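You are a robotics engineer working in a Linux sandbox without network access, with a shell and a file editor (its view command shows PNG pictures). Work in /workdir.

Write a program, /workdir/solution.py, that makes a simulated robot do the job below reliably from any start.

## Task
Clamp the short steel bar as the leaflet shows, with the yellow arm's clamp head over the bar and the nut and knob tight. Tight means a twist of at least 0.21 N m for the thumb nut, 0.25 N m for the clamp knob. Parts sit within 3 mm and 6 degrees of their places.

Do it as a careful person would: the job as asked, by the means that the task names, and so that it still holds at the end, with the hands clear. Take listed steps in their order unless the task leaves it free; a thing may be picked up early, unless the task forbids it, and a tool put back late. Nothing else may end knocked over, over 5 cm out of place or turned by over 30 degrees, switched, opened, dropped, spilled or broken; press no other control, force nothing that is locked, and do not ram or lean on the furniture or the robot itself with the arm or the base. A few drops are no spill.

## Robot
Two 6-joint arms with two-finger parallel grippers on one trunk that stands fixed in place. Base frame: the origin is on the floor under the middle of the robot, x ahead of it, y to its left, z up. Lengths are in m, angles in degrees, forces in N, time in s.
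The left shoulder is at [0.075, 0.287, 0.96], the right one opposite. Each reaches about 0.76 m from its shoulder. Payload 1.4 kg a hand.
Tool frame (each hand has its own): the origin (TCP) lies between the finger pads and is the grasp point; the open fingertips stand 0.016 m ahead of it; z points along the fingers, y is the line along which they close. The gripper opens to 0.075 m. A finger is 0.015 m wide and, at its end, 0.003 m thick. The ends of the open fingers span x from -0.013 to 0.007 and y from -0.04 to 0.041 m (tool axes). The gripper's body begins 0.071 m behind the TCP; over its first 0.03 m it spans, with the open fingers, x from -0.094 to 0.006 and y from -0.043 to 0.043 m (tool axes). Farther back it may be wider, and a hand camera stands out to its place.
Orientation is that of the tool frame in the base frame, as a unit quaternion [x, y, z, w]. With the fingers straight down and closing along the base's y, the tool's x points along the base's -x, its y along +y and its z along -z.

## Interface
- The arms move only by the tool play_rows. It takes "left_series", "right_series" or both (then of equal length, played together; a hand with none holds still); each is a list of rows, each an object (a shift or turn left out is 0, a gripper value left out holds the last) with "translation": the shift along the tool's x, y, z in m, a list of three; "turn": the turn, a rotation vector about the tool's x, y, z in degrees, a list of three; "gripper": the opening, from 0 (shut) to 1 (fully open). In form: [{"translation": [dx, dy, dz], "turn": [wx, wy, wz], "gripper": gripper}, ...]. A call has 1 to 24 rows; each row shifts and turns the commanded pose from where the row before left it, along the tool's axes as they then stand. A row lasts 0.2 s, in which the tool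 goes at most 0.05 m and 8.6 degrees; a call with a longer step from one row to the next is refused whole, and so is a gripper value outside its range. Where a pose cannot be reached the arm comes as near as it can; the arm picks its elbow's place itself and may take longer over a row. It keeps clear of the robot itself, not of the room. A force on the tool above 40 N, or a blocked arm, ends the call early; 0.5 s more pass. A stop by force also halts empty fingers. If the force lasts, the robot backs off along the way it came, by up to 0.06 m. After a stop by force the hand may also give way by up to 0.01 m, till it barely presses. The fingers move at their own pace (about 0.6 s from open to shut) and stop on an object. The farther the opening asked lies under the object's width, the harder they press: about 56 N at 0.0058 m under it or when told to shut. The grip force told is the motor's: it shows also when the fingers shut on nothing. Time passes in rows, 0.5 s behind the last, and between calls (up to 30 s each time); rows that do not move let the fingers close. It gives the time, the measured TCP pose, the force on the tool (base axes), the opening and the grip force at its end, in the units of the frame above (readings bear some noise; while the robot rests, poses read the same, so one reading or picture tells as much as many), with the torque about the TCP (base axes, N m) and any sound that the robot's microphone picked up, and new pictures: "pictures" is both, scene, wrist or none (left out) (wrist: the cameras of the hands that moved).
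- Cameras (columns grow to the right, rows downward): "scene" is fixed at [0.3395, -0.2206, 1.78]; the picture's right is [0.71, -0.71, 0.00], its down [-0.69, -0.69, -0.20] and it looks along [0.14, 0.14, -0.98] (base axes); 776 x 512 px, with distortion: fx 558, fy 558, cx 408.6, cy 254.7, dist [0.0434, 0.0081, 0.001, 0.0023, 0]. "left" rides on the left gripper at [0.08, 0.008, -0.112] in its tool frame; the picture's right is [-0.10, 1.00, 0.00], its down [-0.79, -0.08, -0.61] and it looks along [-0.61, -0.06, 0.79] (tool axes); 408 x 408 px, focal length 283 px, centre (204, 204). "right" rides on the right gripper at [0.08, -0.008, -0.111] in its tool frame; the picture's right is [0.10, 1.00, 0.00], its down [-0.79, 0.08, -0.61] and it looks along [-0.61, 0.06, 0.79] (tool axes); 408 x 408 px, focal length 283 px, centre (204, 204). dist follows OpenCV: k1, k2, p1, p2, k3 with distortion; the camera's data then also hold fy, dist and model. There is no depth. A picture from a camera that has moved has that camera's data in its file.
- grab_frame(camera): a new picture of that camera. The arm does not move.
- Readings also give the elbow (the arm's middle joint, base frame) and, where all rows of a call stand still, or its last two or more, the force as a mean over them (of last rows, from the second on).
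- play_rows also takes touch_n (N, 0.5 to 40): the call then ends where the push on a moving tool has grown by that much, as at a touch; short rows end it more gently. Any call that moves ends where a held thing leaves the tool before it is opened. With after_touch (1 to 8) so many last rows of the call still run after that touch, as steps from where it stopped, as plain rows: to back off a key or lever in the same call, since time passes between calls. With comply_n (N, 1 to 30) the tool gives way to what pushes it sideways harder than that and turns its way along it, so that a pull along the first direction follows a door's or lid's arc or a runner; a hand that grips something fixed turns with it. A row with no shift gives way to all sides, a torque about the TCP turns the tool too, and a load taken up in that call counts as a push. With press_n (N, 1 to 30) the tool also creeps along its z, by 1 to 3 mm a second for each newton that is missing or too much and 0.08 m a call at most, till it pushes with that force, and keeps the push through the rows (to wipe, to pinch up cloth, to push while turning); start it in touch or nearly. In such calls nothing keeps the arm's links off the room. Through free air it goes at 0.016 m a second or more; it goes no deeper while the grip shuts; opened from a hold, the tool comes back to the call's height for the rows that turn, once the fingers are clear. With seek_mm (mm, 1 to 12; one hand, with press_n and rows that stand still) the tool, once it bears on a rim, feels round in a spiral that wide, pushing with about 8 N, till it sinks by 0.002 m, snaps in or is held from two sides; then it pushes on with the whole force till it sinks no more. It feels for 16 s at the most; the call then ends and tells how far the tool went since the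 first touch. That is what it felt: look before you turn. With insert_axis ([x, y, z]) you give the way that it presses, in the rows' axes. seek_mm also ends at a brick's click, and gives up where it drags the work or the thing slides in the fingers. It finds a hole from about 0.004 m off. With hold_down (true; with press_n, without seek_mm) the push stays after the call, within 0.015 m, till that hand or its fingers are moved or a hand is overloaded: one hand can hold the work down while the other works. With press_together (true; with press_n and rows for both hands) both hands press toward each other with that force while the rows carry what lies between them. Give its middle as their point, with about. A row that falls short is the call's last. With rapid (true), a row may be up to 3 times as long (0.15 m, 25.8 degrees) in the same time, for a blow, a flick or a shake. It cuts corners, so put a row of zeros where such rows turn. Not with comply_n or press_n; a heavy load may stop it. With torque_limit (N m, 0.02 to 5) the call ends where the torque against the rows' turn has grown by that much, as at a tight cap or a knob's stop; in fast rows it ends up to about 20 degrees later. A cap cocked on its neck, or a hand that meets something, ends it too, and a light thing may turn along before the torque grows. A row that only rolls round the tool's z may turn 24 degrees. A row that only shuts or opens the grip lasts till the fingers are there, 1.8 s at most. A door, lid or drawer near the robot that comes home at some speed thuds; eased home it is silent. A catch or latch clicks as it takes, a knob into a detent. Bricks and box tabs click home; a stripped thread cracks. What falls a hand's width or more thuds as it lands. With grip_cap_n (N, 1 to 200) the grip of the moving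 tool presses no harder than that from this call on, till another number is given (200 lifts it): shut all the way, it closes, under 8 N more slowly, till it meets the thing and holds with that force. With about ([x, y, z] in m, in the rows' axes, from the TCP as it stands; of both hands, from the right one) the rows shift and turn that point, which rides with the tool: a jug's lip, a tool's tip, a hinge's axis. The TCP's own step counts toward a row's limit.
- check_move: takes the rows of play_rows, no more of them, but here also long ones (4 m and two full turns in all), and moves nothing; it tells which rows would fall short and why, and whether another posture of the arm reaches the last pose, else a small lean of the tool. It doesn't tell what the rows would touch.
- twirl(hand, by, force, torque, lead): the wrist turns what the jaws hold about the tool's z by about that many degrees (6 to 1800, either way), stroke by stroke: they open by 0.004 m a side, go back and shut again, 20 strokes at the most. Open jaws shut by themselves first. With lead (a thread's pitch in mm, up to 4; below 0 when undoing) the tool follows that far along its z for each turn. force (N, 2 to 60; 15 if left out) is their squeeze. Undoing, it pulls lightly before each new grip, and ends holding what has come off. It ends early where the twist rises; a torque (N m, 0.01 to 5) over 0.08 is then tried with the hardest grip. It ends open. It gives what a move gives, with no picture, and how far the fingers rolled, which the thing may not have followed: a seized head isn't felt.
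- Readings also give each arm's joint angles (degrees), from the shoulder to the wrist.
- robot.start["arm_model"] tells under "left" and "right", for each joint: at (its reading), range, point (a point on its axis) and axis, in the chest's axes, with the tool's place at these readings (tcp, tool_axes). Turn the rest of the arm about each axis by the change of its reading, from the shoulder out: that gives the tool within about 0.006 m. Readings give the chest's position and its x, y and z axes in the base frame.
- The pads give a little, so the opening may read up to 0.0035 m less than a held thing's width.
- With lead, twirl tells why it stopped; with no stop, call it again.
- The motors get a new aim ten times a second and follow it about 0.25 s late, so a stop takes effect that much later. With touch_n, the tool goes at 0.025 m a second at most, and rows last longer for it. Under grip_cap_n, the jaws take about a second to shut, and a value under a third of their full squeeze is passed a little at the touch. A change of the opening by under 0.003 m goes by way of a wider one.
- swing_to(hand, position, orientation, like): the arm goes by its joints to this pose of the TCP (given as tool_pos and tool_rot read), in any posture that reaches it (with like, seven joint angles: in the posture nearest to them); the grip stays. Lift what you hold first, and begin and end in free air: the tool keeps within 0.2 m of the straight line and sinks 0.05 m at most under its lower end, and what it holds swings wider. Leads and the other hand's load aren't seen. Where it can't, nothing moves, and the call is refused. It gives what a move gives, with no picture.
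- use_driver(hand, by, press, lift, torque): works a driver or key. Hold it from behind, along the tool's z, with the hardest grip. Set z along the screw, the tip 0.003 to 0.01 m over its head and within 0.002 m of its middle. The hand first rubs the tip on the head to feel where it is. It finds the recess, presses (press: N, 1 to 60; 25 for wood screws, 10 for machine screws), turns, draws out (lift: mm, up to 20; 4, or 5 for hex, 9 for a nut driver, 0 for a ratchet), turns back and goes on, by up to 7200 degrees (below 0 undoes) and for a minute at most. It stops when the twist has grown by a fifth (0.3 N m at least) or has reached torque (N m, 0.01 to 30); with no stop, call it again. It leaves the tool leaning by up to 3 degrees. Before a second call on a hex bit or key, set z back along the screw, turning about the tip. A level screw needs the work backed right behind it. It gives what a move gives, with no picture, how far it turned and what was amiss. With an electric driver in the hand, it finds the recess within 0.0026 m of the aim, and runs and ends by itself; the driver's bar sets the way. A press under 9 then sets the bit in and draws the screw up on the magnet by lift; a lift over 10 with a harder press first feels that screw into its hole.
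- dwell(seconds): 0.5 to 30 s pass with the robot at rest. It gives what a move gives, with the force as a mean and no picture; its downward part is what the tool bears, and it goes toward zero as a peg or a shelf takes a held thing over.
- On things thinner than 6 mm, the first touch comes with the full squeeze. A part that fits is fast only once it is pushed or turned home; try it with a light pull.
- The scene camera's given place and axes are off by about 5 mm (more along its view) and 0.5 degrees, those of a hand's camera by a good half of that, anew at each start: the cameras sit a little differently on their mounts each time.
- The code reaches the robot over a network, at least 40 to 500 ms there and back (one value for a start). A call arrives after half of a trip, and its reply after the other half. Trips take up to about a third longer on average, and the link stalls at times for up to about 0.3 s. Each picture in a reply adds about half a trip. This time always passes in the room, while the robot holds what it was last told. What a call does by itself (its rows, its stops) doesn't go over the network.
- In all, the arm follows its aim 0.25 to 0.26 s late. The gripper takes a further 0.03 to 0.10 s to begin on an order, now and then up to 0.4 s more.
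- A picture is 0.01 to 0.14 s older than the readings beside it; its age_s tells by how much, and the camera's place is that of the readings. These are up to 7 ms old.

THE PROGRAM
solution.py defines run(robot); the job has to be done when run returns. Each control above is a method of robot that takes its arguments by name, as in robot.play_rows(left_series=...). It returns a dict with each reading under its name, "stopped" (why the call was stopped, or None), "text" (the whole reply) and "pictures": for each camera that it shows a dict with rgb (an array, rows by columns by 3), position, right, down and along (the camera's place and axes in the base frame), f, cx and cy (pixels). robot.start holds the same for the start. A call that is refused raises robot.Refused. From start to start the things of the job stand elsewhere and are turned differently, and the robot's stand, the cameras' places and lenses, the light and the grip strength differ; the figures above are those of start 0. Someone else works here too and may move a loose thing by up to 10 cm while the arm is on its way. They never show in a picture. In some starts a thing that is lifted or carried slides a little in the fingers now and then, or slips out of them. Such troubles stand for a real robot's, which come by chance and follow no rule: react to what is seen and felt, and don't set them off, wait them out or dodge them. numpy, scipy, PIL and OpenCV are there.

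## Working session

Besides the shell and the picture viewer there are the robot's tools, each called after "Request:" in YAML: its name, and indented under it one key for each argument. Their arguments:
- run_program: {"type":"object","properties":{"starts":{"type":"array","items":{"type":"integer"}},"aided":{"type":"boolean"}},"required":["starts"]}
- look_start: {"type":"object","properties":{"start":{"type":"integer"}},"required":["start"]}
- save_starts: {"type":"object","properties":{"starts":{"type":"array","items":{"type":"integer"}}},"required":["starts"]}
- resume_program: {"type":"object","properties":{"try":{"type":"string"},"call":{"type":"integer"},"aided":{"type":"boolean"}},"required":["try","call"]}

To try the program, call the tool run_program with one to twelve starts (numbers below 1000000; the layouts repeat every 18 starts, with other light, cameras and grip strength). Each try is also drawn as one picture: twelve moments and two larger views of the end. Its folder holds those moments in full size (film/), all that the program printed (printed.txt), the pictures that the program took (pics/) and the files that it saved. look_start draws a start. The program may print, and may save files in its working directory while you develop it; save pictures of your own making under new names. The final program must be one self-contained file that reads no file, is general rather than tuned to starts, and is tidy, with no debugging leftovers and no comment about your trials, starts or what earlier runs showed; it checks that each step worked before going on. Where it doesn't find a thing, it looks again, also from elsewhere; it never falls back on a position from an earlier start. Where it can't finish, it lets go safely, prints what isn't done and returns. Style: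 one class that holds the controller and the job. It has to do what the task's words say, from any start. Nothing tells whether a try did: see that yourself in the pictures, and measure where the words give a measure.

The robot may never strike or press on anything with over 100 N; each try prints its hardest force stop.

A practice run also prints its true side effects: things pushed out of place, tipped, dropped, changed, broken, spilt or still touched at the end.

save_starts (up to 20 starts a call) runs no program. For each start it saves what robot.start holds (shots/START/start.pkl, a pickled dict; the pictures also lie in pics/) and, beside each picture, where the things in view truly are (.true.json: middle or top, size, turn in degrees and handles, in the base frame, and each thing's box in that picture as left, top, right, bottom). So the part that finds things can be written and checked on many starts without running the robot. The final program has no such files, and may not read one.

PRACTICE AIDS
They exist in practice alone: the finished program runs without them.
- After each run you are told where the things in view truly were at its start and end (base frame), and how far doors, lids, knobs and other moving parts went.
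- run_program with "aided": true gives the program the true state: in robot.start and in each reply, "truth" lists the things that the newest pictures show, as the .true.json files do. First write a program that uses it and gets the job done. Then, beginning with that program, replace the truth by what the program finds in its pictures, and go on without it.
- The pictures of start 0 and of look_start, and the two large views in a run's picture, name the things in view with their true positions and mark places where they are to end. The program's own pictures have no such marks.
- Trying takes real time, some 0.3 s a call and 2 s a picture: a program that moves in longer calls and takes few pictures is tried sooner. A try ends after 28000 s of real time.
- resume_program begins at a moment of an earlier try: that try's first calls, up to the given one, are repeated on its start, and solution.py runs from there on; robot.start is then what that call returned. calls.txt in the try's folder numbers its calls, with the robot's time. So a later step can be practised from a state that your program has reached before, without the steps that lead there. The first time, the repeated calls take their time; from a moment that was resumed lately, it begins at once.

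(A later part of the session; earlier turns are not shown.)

Request:
run_program:
  starts: [463,465,481,483,450,451,454,455,461,462,452,457]
  aided: true

```text
start 463: the program ran to its end; ended at 1014 s after 471 calls; force stops 0; side effects: none; picture: runs/047_start463/film.png
truly, at the start (base frame, m): vee block middle [0.232, 0.055, 0.755], turned 54.0 degrees; vee block middle [0.181, 0.133, 0.755], turned 24.0 degrees; end stop middle [0.325, 0.241, 0.753], turned -134.0 degrees; short steel bar middle [0.326, 0.148, 0.76], turned -45.0 degrees; index pin middle [0.601, -0.141, 0.767], turned -45.0 degrees; small ram middle [0.644, -0.184, 0.776], turned -45.0 degrees; thumb nut middle [0.658, -0.284, 0.748], turned -44.0 degrees; clamp knob middle [0.662, -0.03, 0.754], turned -47.0 degrees; small clamp arm middle [0.447, 0.108, 0.832], slid to 0.0 (shut 0.0, open 0.164)
truly, at the end (base frame, m): vee block middle [0.518, -0.005, 0.767], turned -45.0 degrees; vee block middle [0.465, -0.058, 0.767], turned -45.0 degrees; end stop middle [0.425, -0.098, 0.765], turned 135.0 degrees; short steel bar middle [0.49, -0.033, 0.783], turned -45.0 degrees; index pin middle [0.573, 0.049, 0.851], turned 4.0 degrees; small ram middle [0.492, -0.032, 0.831], turned -15.0 degrees; thumb nut middle [0.414, -0.109, 0.785], turned -14.0 degrees; clamp knob middle [0.641, -0.038, 0.754], turned -46.0 degrees; shaft collar middle [0.12, 0.523, 0.748], turned -45.0 degrees; flat parts box right side middle [-0.05, 0.527, 0.741], turned to 0.0 degrees (shut 90.0, open 0.0)
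truly, parts that move: small clamp arm slides from 0 (shut) to 164 (open) mm: 0 at the start, 0 to 130.3 on the way, 130.2 at the end; flat parts box right side turns from 90 (shut) to 0 (open) degrees: 0 at the start, 0 to 0 on the way, 0 at the end
FAILED clamp knob tight no hand can take the clamp knob to its place
Stopped: no hand can take the clamp knob to its place. Not done: clamp knob tight.

start 465: the program ran to its end; ended at 1209 s after 560 calls; force stops 0; side effects: none; picture: runs/047_start465/film.png
truly, at the start (base frame, m): vee block middle [0.238, 0.087, 0.755], turned 177.0 degrees; end stop middle [0.37, 0.259, 0.753], turned 178.0 degrees; short steel bar middle [0.326, 0.148, 0.76], turned -45.0 degrees; index pin middle [0.601, -0.141, 0.767], turned -45.0 degrees; small ram middle [0.644, -0.184, 0.776], turned -45.0 degrees; thumb nut middle [0.555, -0.239, 0.748], turned 59.0 degrees; clamp knob middle [0.698, -0.056, 0.754], turned -174.0 degrees; small clamp arm middle [0.447, 0.108, 0.832], slid to 0.0 (shut 0.0, open 0.164)
truly, at the end (base frame, m): vee block middle [0.518, -0.005, 0.767], turned 135.0 degrees; vee block middle [0.465, -0.058, 0.767], turned -45.0 degrees; end stop middle [0.425, -0.099, 0.765], turned 135.0 degrees; short steel bar middle [0.491, -0.032, 0.782], turned -45.0 degrees; index pin middle [0.574, 0.049, 0.851], turned 0.0 degrees; thumb nut middle [0.414, -0.109, 0.785], turned 90.0 degrees; clamp knob middle [0.493, -0.033, 0.86], turned 5.0 degrees; shaft collar middle [0.12, 0.523, 0.748], turned -45.0 degrees; flat parts box right back ear middle [0.007, 0.585, 0.741], turned to 0.0 degrees (shut 90.0, open 0.0); flat parts box right lid wing middle [0.057, 0.648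, 0.741], turned to 0.0 degrees (shut 90.0, open 0.0); flat parts box right side middle [-0.05, 0.527, 0.741], turned to 0.0 degrees (shut 90.0, open 0.0)
truly, parts that move: small clamp arm slides from 0 (shut) to 164 (open) mm: 0 at the start, 0 to 131.9 on the way, 131.8 at the end; flat parts box right side turns from 90 (shut) to 0 (open) degrees: 0 at the start, 0 to 0 on the way, 0 at the end; flat parts box right back ear turns from 90 (shut) to 0 (open) degrees: 0 at the start, 0 to 0 on the way, 0 at the end; flat parts box right lid wing turns from 90 (shut) to 0 (open) degrees: 0 at the start, 0 to 0 on the way, 0 at the end
The bar is clamped.

start 481: the program ran to its end; ended at 1214 s after 617 calls; force stops 0; side effects: none; picture: runs/047_start481/film.png
truly, at the start (base frame, m): vee block middle [0.232, 0.055, 0.755], turned 54.0 degrees; vee block middle [0.181, 0.133, 0.755], turned 24.0 degrees; end stop middle [0.325, 0.241, 0.753], turned -134.0 degrees; short steel bar middle [0.326, 0.148, 0.76], turned -45.0 degrees; index pin middle [0.601, -0.141, 0.767], turned -45.0 degrees; small ram middle [0.643, -0.184, 0.776], turned -45.0 degrees; thumb nut middle [0.658, -0.284, 0.748], turned -44.0 degrees; clamp knob middle [0.662, -0.031, 0.754], turned -47.0 degrees; small clamp arm middle [0.447, 0.108, 0.832], slid to 0.0 (shut 0.0, open 0.164)
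truly, at the end (base frame, m): vee block middle [0.518, -0.005, 0.767], turned -45.0 degrees; vee block middle [0.464, -0.058, 0.767], turned -45.0 degrees; end stop middle [0.425, -0.098, 0.765], turned -45.0 degrees; short steel bar middle [0.491, -0.032, 0.782], turned -45.0 degrees; index pin middle [0.573, 0.049, 0.851], turned 0.0 degrees; thumb nut middle [0.414, -0.109, 0.785], turned -81.0 degrees; clamp knob middle [0.493, -0.033, 0.86], turned 116.0 degrees; shaft collar middle [0.12, 0.523, 0.748], turned -45.0 degrees; flat parts box right back ear middle [0.008, 0.585, 0.741], turned to 0.0 degrees (shut 90.0, open 0.0); flat parts box right lid wing middle [0.057, 0.648, 0.741], turned to 0.0 degrees (shut 90.0, open 0.0); flat parts box right side middle [-0.05, 0.527, 0.741], turned to 0.0 degrees (shut 90.0, open 0.0)
truly, parts that move: small clamp arm slides from 0 (shut) to 164 (open) mm: 0 at the start, 0 to 131.8 on the way, 131.6 at the end; flat parts box right lid wing turns from 90 (shut) to 0 (open) degrees: 0 at the start, 0 to 0 on the way, 0 at the end; flat parts box right back ear turns from 90 (shut) to 0 (open) degrees: 0 at the start, 0 to 0 on the way, 0 at the end; flat parts box right side turns from 90 (shut) to 0 (open) degrees: 0 at the start, 0 to 0 on the way, 0 at the end
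The bar is clamped.

start 483: the program ran to its end; ended at 1209 s after 641 calls; force stops 0; side effects: none; picture: runs/047_start483/film.png
truly, at the start (base frame, m): vee block middle [0.238, 0.087, 0.755], turned 177.0 degrees; end stop middle [0.37, 0.259, 0.753], turned 178.0 degrees; short steel bar middle [0.326, 0.148, 0.76], turned -45.0 degrees; index pin middle [0.601, -0.141, 0.767], turned -45.0 degrees; small ram middle [0.644, -0.184, 0.776], turned -45.0 degrees; thumb nut middle [0.555, -0.239, 0.748], turned 59.0 degrees; clamp knob middle [0.698, -0.056, 0.754], turned -174.0 degrees; small clamp arm middle [0.447, 0.108, 0.832], slid to 0.0 (shut 0.0, open 0.164); leaflet middle [0.706, 0.197, 0.873], turned -32.0 degrees
truly, at the end (base frame, m): vee block middle [0.518, -0.005, 0.767], turned 135.0 degrees; vee block middle [0.464, -0.058, 0.767], turned -45.0 degrees; end stop middle [0.425, -0.098, 0.765], turned 134.0 degrees; short steel bar middle [0.49, -0.032, 0.782], turned -45.0 degrees; index pin middle [0.574, 0.049, 0.851], turned 0.0 degrees; thumb nut middle [0.414, -0.109, 0.785], turned 89.0 degrees; clamp knob middle [0.493, -0.033, 0.86], turned 23.0 degrees
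truly, parts that move: small clamp arm slides from 0 (shut) to 164 (open) mm: 0 at the start, 0 to 132 on the way, 131.9 at the end; flat parts box right back ear turns from 90 (shut) to 0 (open) degrees: 0 at the start, 0 to 0 on the way, 0 at the end; flat parts box right lid wing turns from 90 (shut) to 0 (open) degrees: 0 at the start, 0 to 0 on the way, 0 at the end
The bar is clamped.

start 450: the program ran to its end; ended at 1127 s after 542 calls; force stops 0; side effects: none; picture: runs/047_start450/film.png
truly, at the start (base frame, m): vee block middle [0.281, 0.017, 0.755], turned 48.0 degrees; vee block middle [0.231, 0.169, 0.755], turned -17.0 degrees; end stop middle [0.43, 0.236, 0.753], turned -115.0 degrees; short steel bar middle [0.361, 0.113, 0.76], turned -45.0 degrees; index pin middle [0.636, -0.177, 0.767], turned -45.0 degrees; small ram middle [0.679, -0.219, 0.776], turned -45.0 degrees; thumb nut middle [0.588, -0.274, 0.748], turned -10.0 degrees; clamp knob middle [0.67, -0.344, 0.754], turned -77.0 degrees; small clamp arm middle [0.483, 0.073, 0.832], slid to 0.0 (shut 0.0, open 0.164)
truly, at the end (base frame, m): vee block middle [0.554, -0.041, 0.767], turned -45.0 degrees; vee block middle [0.5, -0.094, 0.767], turned 135.0 degrees; end stop middle [0.46, -0.133, 0.765], turned 135.0 degrees; short steel bar middle [0.526, -0.068, 0.782], turned -45.0 degrees; index pin middle [0.608, 0.015, 0.851], turned 4.0 degrees; thumb nut middle [0.449, -0.145, 0.785], turned 13.0 degrees; clamp knob middle [0.526, -0.066, 0.86], turned 118.0 degrees
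truly, parts that move: small clamp arm slides from 0 (shut) to 164 (open) mm: 0 at the start, 0 to 131.2 on the way, 128.6 at the end; flat parts box right lid wing turns from 90 (shut) to 0 (open) degrees: 0 at the start, 0 to 0 on the way, 0 at the end
The bar is clamped.

start 451: the program ran to its end; ended at 1486 s after 705 calls; force stops 0; side effects: none; picture: runs/047_start451/film.png
truly, at the start (base frame, m): vee block middle [0.329, 0.34, 0.755], turned -94.0 degrees; vee block middle [0.256, 0.147, 0.755], turned -67.0 degrees; end stop middle [0.206, 0.241, 0.753], turned 86.0 degrees; short steel bar middle [0.361, 0.183, 0.76], turned -45.0 degrees; index pin middle [0.636, -0.106, 0.767], turned -45.0 degrees; small ram middle [0.679, -0.148, 0.776], turned -45.0 degrees; thumb nut middle [0.534, -0.162, 0.748], turned -137.0 degrees; clamp knob middle [0.699, -0.012, 0.754], turned -61.0 degrees; small clamp arm middle [0.483, 0.143, 0.832], slid to 0.0 (shut 0.0, open 0.164); leaflet middle [0.608, 0.319, 0.873], turned -49.0 degrees
truly, at the end (base frame, m): vee block middle [0.5, -0.023, 0.767], turned 135.0 degrees; vee block middle [0.554, 0.03, 0.767], turned -45.0 degrees; end stop middle [0.46, -0.062, 0.765], turned -45.0 degrees; short steel bar middle [0.526, 0.003, 0.782], turned -45.0 degrees; index pin middle [0.609, 0.084, 0.851], turned -35.0 degrees; thumb nut middle [0.449, -0.074, 0.785], turned -115.0 degrees; clamp knob middle [0.528, 0.002, 0.86], turned 119.0 degrees; shaft collar middle [0.156, 0.559, 0.748], turned -45.0 degrees; leaflet middle [0.608, 0.319, 0.873], turned -49.0 degrees; flat parts box right back ear middle [0.043, 0.62, 0.741], turned to 0.0 degrees (shut 90.0, open 0.0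); flat parts box right side middle [-0.015, 0.562, 0.741], turned to 0.0 degrees (shut 90.0, open 0.0); flat parts box right lid wing middle [0.093, 0.684, 0.741], turned to 0.0 degrees (shut 90.0, open 0.0)
truly, parts that move: small clamp arm slides from 0 (shut) to 164 (open) mm: 0 at the start, 0 to 131.6 on the way, 131.6 at the end; flat parts box right back ear turns from 90 (shut) to 0 (open) degrees: 0 at the start, 0 to 0 on the way, 0 at the end; flat parts box right lid wing turns from 90 (shut) to 0 (open) degrees: 0 at the start, 0 to 0 on the way, 0 at the end; flat parts box right side turns from 90 (shut) to 0 (open) degrees: 0 at the start, 0 to 0 on the way, 0 at the end
The bar is clamped.

start 454: the program ran to its end; ended at 2302 s after 1261 calls; force stops 1, the hardest at 40 N; side effects: none; picture: runs/047_start454/film.png
truly, at the start (base frame, m): vee block middle [0.22, 0.052, 0.755], turned 3.0 degrees; vee block middle [0.263, 0.191, 0.755], turned 178.0 degrees; end stop middle [0.274, 0.31, 0.753], turned 168.0 degrees; short steel bar middle [0.326, 0.148, 0.76], turned -45.0 degrees; index pin middle [0.601, -0.141, 0.767], turned -45.0 degrees; small ram middle [0.643, -0.184, 0.776], turned -45.0 degrees; thumb nut middle [0.619, -0.263, 0.748], turned -63.0 degrees; clamp knob middle [0.665, -0.033, 0.754], turned -73.0 degrees; small clamp arm middle [0.447, 0.108, 0.832], slid to 0.0 (shut 0.0, open 0.164); leaflet middle [0.531, 0.299, 0.873], turned -48.0 degrees
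truly, at the end (base frame, m): vee block middle [0.464, -0.059, 0.767], turned -45.0 degrees; vee block middle [0.518, -0.005, 0.767], turned -45.0 degrees; end stop middle [0.425, -0.099, 0.765], turned 135.0 degrees; short steel bar middle [0.49, -0.033, 0.782], turned 135.0 degrees; index pin middle [0.573, 0.049, 0.851], turned 4.0 degrees; thumb nut middle [0.414, -0.109, 0.785], turned -31.0 degrees; clamp knob middle [0.492, -0.037, 0.865], turned -29.0 degrees; leaflet middle [0.531, 0.299, 0.873], turned -48.0 degrees; flat parts box right back ear middle [0.008, 0.585, 0.741], turned to 0.0 degrees (shut 90.0, open 0.0); flat parts box right lid wing middle [0.057, 0.648, 0.741], turned to 0.0 degrees (shut 90.0, open 0.0); flat parts box right side middle [-0.05, 0.527, 0.741], turned to 0.0 degrees (shut 90.0, open 0.0)
truly, parts that move: small clamp arm slides from 0 (shut) to 164 (open) mm: 0 at the start, 0 to 130.7 on the way, 130.3 at the end; flat parts box right back ear turns from 90 (shut) to 0 (open) degrees: 0 at the start, 0 to 0 on the way, 0 at the end; flat parts box right lid wing turns from 90 (shut) to 0 (open) degrees: 0 at the start, 0 to 0 on the way, 0 at the end; flat parts box right side turns from 90 (shut) to 0 (open) degrees: 0 at the start, 0 to 0 on the way, 0 at the end; flat parts box right front ear turns from 90 (shut) to 0 (open) degrees: -0 at the start, -0 to -0 on the way, -0 at the end; flat parts box back wall turns from 90 (shut) to 0 (open) degrees: -0 at the start, -0 to -0 on the way, -0 at the end
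FAILED clamp knob tight the clamp knob was not found
Stopped: the clamp knob was not found. Not done: clamp knob tight.

start 455: the program ran to its end; ended at 1105 s after 591 calls; force stops 0; side effects: none; picture: runs/047_start455/film.png
truly, at the start (base frame, m): vee block middle [0.301, 0.201, 0.755], turned 26.0 degrees; vee block middle [0.195, 0.072, 0.755], turned 87.0 degrees; end stop middle [0.192, 0.186, 0.753], turned -61.0 degrees; short steel bar middle [0.326, 0.148, 0.76], turned -45.0 degrees; index pin middle [0.601, -0.141, 0.767], turned -45.0 degrees; small ram middle [0.644, -0.184, 0.776], turned -45.0 degrees; thumb nut middle [0.712, -0.224, 0.748], turned 102.0 degrees; clamp knob middle [0.506, -0.232, 0.754], turned 156.0 degrees; small clamp arm middle [0.447, 0.108, 0.832], slid to 0.0 (shut 0.0, open 0.164); leaflet middle [0.641, 0.237, 0.873], turned -37.0 degrees
truly, at the end (base frame, m): vee block middle [0.518, -0.005, 0.767], turned -45.0 degrees; vee block middle [0.465, -0.058, 0.767], turned -45.0 degrees; end stop middle [0.425, -0.098, 0.765], turned 135.0 degrees; short steel bar middle [0.491, -0.032, 0.782], turned -45.0 degrees; index pin middle [0.573, 0.049, 0.851], turned 4.0 degrees; thumb nut middle [0.414, -0.109, 0.785], turned 72.0 degrees; clamp knob middle [0.492, -0.033, 0.86], turned 10.0 degrees; shaft collar middle [0.12, 0.523, 0.748], turned -45.0 degrees; flat parts box right back ear middle [0.007, 0.585, 0.741], turned to 0.0 degrees (shut 90.0, open 0.0); flat parts box right lid wing middle [0.057, 0.648, 0.741], turned to 0.0 degrees (shut 90.0, open 0.0); leaflet middle [0.641, 0.237, 0.873], turned -37.0 degrees; flat parts box right side middle [-0.05, 0.527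, 0.741], turned to 0.0 degrees (shut 90.0, open 0.0)
truly, parts that move: small clamp arm slides from 0 (shut) to 164 (open) mm: 0 at the start, 0 to 131.4 on the way, 131.4 at the end; flat parts box right side turns from 90 (shut) to 0 (open) degrees: 0 at the start, 0 to 0 on the way, 0 at the end; flat parts box right lid wing turns from 90 (shut) to 0 (open) degrees: 0 at the start, 0 to 0 on the way, 0 at the end; flat parts box right back ear turns from 90 (shut) to 0 (open) degrees: 0 at the start, 0 to 0 on the way, 0 at the end; flat parts box right front ear turns from 90 (shut) to 0 (open) degrees: -0 at the start, -0 to -0 on the way, -0 at the end
The bar is clamped.

start 461: the program ran to its end; ended at 1196 s after 577 calls; force stops 0; side effects: none; picture: runs/047_start461/film.png
truly, at the start (base frame, m): vee block middle [0.244, 0.062, 0.755], turned -115.0 degrees; vee block middle [0.347, 0.278, 0.755], turned 104.0 degrees; end stop middle [0.195, 0.182, 0.753], turned -24.0 degrees; short steel bar middle [0.326, 0.148, 0.76], turned -45.0 degrees; index pin middle [0.601, -0.141, 0.767], turned -45.0 degrees; small ram middle [0.644, -0.184, 0.776], turned -45.0 degrees; thumb nut middle [0.535, -0.173, 0.748], turned -90.0 degrees; clamp knob middle [0.717, -0.197, 0.754], turned 47.0 degrees; small clamp arm middle [0.447, 0.108, 0.832], slid to 0.0 (shut 0.0, open 0.164); leaflet middle [0.635, 0.292, 0.873], turned -50.0 degrees
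truly, at the end (base frame, m): vee block middle [0.464, -0.059, 0.767], turned 135.0 degrees; vee block middle [0.518, -0.005, 0.767], turned 135.0 degrees; end stop middle [0.425, -0.098, 0.765], turned 135.0 degrees; short steel bar middle [0.49, -0.033, 0.782], turned -45.0 degrees; index pin middle [0.573, 0.05, 0.851], turned 4.0 degrees; thumb nut middle [0.414, -0.109, 0.785], turned -78.0 degrees; clamp knob middle [0.491, -0.031, 0.86], turned -96.0 degrees; flat parts box right lid wing middle [0.057, 0.648, 0.741], turned to 0.0 degrees (shut 90.0, open 0.0); leaflet middle [0.635, 0.292, 0.873], turned -50.0 degrees
truly, parts that move: small clamp arm slides from 0 (shut) to 164 (open) mm: 0 at the start, 0 to 129.7 on the way, 129.3 at the end; flat parts box right lid wing turns from 90 (shut) to 0 (open) degrees: 0 at the start, 0 to 0 on the way, 0 at the end
The bar is clamped.

start 462: the program ran to its end; ended at 1336 s after 592 calls; force stops 0; side effects: none; picture: runs/047_start462/film.png
truly, at the start (base frame, m): vee block middle [0.339, 0.24, 0.755], turned -14.0 degrees; vee block middle [0.216, 0.064, 0.755], turned -123.0 degrees; end stop middle [0.209, 0.171, 0.753], turned 24.0 degrees; short steel bar middle [0.361, 0.113, 0.76], turned -45.0 degrees; index pin middle [0.636, -0.177, 0.767], turned -45.0 degrees; small ram middle [0.679, -0.219, 0.776], turned -45.0 degrees; thumb nut middle [0.653, -0.328, 0.748], turned -27.0 degrees; clamp knob middle [0.545, -0.237, 0.754], turned 38.0 degrees; small clamp arm middle [0.483, 0.073, 0.832], slid to 0.0 (shut 0.0, open 0.164); leaflet middle [0.593, 0.25, 0.873], turned -45.0 degrees
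truly, at the end (base frame, m): vee block middle [0.554, -0.04, 0.767], turned -45.0 degrees; vee block middle [0.5, -0.094, 0.767], turned 135.0 degrees; end stop middle [0.461, -0.133, 0.765], turned -45.0 degrees; short steel bar middle [0.526, -0.067, 0.782], turned -45.0 degrees; index pin middle [0.608, 0.015, 0.851], turned 0.0 degrees; thumb nut middle [0.449, -0.145, 0.785], turned 11.0 degrees; clamp knob middle [0.526, -0.066, 0.86], turned -115.0 degrees; shaft collar middle [0.155, 0.488, 0.748], turned -45.0 degrees; flat parts box right back ear middle [0.043, 0.549, 0.741], turned to 0.0 degrees (shut 90.0, open 0.0); flat parts box right lid wing middle [0.093, 0.613, 0.741], turned to 0.0 degrees (shut 90.0, open 0.0); leaflet middle [0.593, 0.25, 0.873], turned -45.0 degrees; leaflet middle [0.236, 0.78, 0.873], turned -45.0 degrees
truly, parts that move: small clamp arm slides from 0 (shut) to 164 (open) mm: 0 at the start, 0 to 131.6 on the way, 128.8 at the end; flat parts box right back ear turns from 90 (shut) to 0 (open) degrees: 0 at the start, 0 to 0 on the way, 0 at the end; flat parts box right lid wing turns from 90 (shut) to 0 (open) degrees: 0 at the start, 0 to 0 on the way, 0 at the end
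The bar is clamped.

start 452: the program ran to its end; ended at 1164 s after 587 calls; force stops 0; side effects: none; picture: runs/047_start452/film.png
truly, at the start (base frame, m): vee block middle [0.274, 0.261, 0.755], turned -25.0 degrees; vee block middle [0.2, 0.096, 0.755], turned -58.0 degrees; end stop middle [0.402, 0.253, 0.753], turned 70.0 degrees; short steel bar middle [0.326, 0.148, 0.76], turned -45.0 degrees; index pin middle [0.601, -0.141, 0.767], turned -45.0 degrees; small ram middle [0.643, -0.184, 0.776], turned -45.0 degrees; thumb nut middle [0.754, -0.201, 0.748], turned 24.0 degrees; clamp knob middle [0.531, -0.196, 0.754], turned 157.0 degrees; small clamp arm middle [0.447, 0.108, 0.832], slid to 0.0 (shut 0.0, open 0.164)
truly, at the end (base frame, m): vee block middle [0.518, -0.005, 0.767], turned -45.0 degrees; vee block middle [0.464, -0.058, 0.767], turned -45.0 degrees; end stop middle [0.425, -0.097, 0.765], turned 136.0 degrees; short steel bar middle [0.491, -0.032, 0.782], turned -45.0 degrees; index pin middle [0.573, 0.049, 0.851], turned 3.0 degrees; thumb nut middle [0.414, -0.109, 0.785], turned 94.0 degrees
truly, parts that move: small clamp arm slides from 0 (shut) to 164 (open) mm: 0 at the start, 0 to 131.3 on the way, 131.2 at the end; flat parts box right lid wing turns from 90 (shut) to 0 (open) degrees: 0 at the start, 0 to 0 on the way, 0 at the end; flat parts box right side turns from 90 (shut) to 0 (open) degrees: 0 at the start, 0 to 0 on the way, 0 at the end
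The bar is clamped.

start 457: the program ran to its end; ended at 1289 s after 628 calls; force stops 0; side effects: none; picture: runs/047_start457/film.png
truly, at the start (base frame, m): vee block middle [0.209, 0.087, 0.755], turned 5.0 degrees; vee block middle [0.237, 0.184, 0.755], turned 96.0 degrees; end stop middle [0.322, 0.238, 0.753], turned -64.0 degrees; short steel bar middle [0.326, 0.148, 0.76], turned -45.0 degrees; index pin middle [0.601, -0.141, 0.767], turned -45.0 degrees; small ram middle [0.644, -0.184, 0.776], turned -45.0 degrees; thumb nut middle [0.695, -0.137, 0.748], turned 82.0 degrees; clamp knob middle [0.522, -0.234, 0.754], turned -55.0 degrees; small clamp arm middle [0.447, 0.108, 0.832], slid to 0.0 (shut 0.0, open 0.164); leaflet middle [0.589, 0.274, 0.873], turned -52.0 degrees
truly, at the end (base frame, m): vee block middle [0.465, -0.058, 0.767], turned -45.0 degrees; vee block middle [0.519, -0.005, 0.767], turned 135.0 degrees; end stop middle [0.425, -0.098, 0.765], turned 135.0 degrees; short steel bar middle [0.491, -0.033, 0.782], turned -45.0 degrees; index pin middle [0.573, 0.049, 0.851], turned 1.0 degrees; thumb nut middle [0.414, -0.109, 0.785], turned 163.0 degrees; clamp knob middle [0.493, -0.033, 0.86], turned 177.0 degrees; leaflet middle [0.589, 0.274, 0.873], turned -52.0 degrees; flat parts box right back ear middle [0.007, 0.585, 0.741], turned to 0.0 degrees (shut 90.0, open 0.0); flat parts box right lid wing middle [0.057, 0.648, 0.741], turned to 0.0 degrees (shut 90.0, open 0.0); flat parts box right side middle [-0.05, 0.527, 0.741], turned to 0.0 degrees (shut 90.0, open 0.0)
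truly, parts that move: small clamp arm slides from 0 (shut) to 164 (open) mm: 0 at the start, 0 to 131.7 on the way, 131.7 at the end; flat parts box right back ear turns from 90 (shut) to 0 (open) degrees: 0 at the start, 0 to 0 on the way, 0 at the end; flat parts box right lid wing turns from 90 (shut) to 0 (open) degrees: 0 at the start, 0 to 0 on the way, 0 at the end; flat parts box right side turns from 90 (shut) to 0 (open) degrees: 0 at the start, 0 to 0 on the way, 0 at the end
The bar is clamped.
```

```bash
cd /workdir && wc -l src/*.py && cat cfg.py && cat o ev sm m && ls runs | tail -30
```

```text
  157 src/a_geom.py
  135 src/b_shapes.py
  257 src/c_fit.py
   81 src/d_arm.py
 1191 src/e_job.py
 1821 total
def job(s):
    s.work()
#!/bin/bash
# o [pattern] : latest run's log from the first line that matches
d=${D:-$(ls -d /workdir/runs/* | tail -1)}; echo $d
awk -v p="${1:-.}" 'f||$0~p{f=1;print}' $d/out.txt | cut -c1-${W:-220} | head -${2:-80}
#!/bin/bash
# ev n : events of the last n runs
for d in $(ls -d /workdir/runs/* | tail -${1:-1}); do echo "== $d"; grep -E "${P:-FORCED|left the tool|stopped in|out of reach|Error|Trouble|REFUSED|relay\) [0-9]|pick False|sits False|<rake_plan|>put_back|CHECKPOINT end |w7[45]\.[0-9] *$}" $d/out.txt | grep -v "torque_limit" | sed 's/=== CHECKPOINT/CK/; s/^ *//; s/play_rows//' | cut -c1-${W:-110}; done
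#!/bin/bash
# sm n : summary of the last n runs
for d in $(ls -d /workdir/runs/* | tail -${1:-1}); do echo "== $d"; grep -E "${P:-CHECKPOINT|stopped|out of reach|Error|Trouble|Dropped|REFUSED|<plan|pick False|track .* False}" $d/out.txt | sed 's/=== CHECKPOINT/CK/; s/^ *//' | cut -c1-${W:-130}; done
#!/bin/bash
# m cols scale names... : montage of the latest run's overlays
d=${D:-$(ls -d /workdir/runs/* | tail -1)}; c=$1; s=$2; shift; shift; f=""
for n in "$@"; do f="$f $(ls $d/dbg/$(printf %04d $n)*.jpg)"; done
python3 /workdir/mont.py /workdir/v/a.png $c $s $f
044_start317
044_start318
044_start319
044_start320
044_start321
045_start416
045_start417
045_start420
045_start421
045_start422
045_start423
045_start424
045_start427
045_start428
045_start429
045_start430
045_start431
046_start427
047_start450
047_start451
047_start452
047_start454
047_start455
047_start457
047_start461
047_start462
047_start463
047_start465
047_start481
047_start483
```

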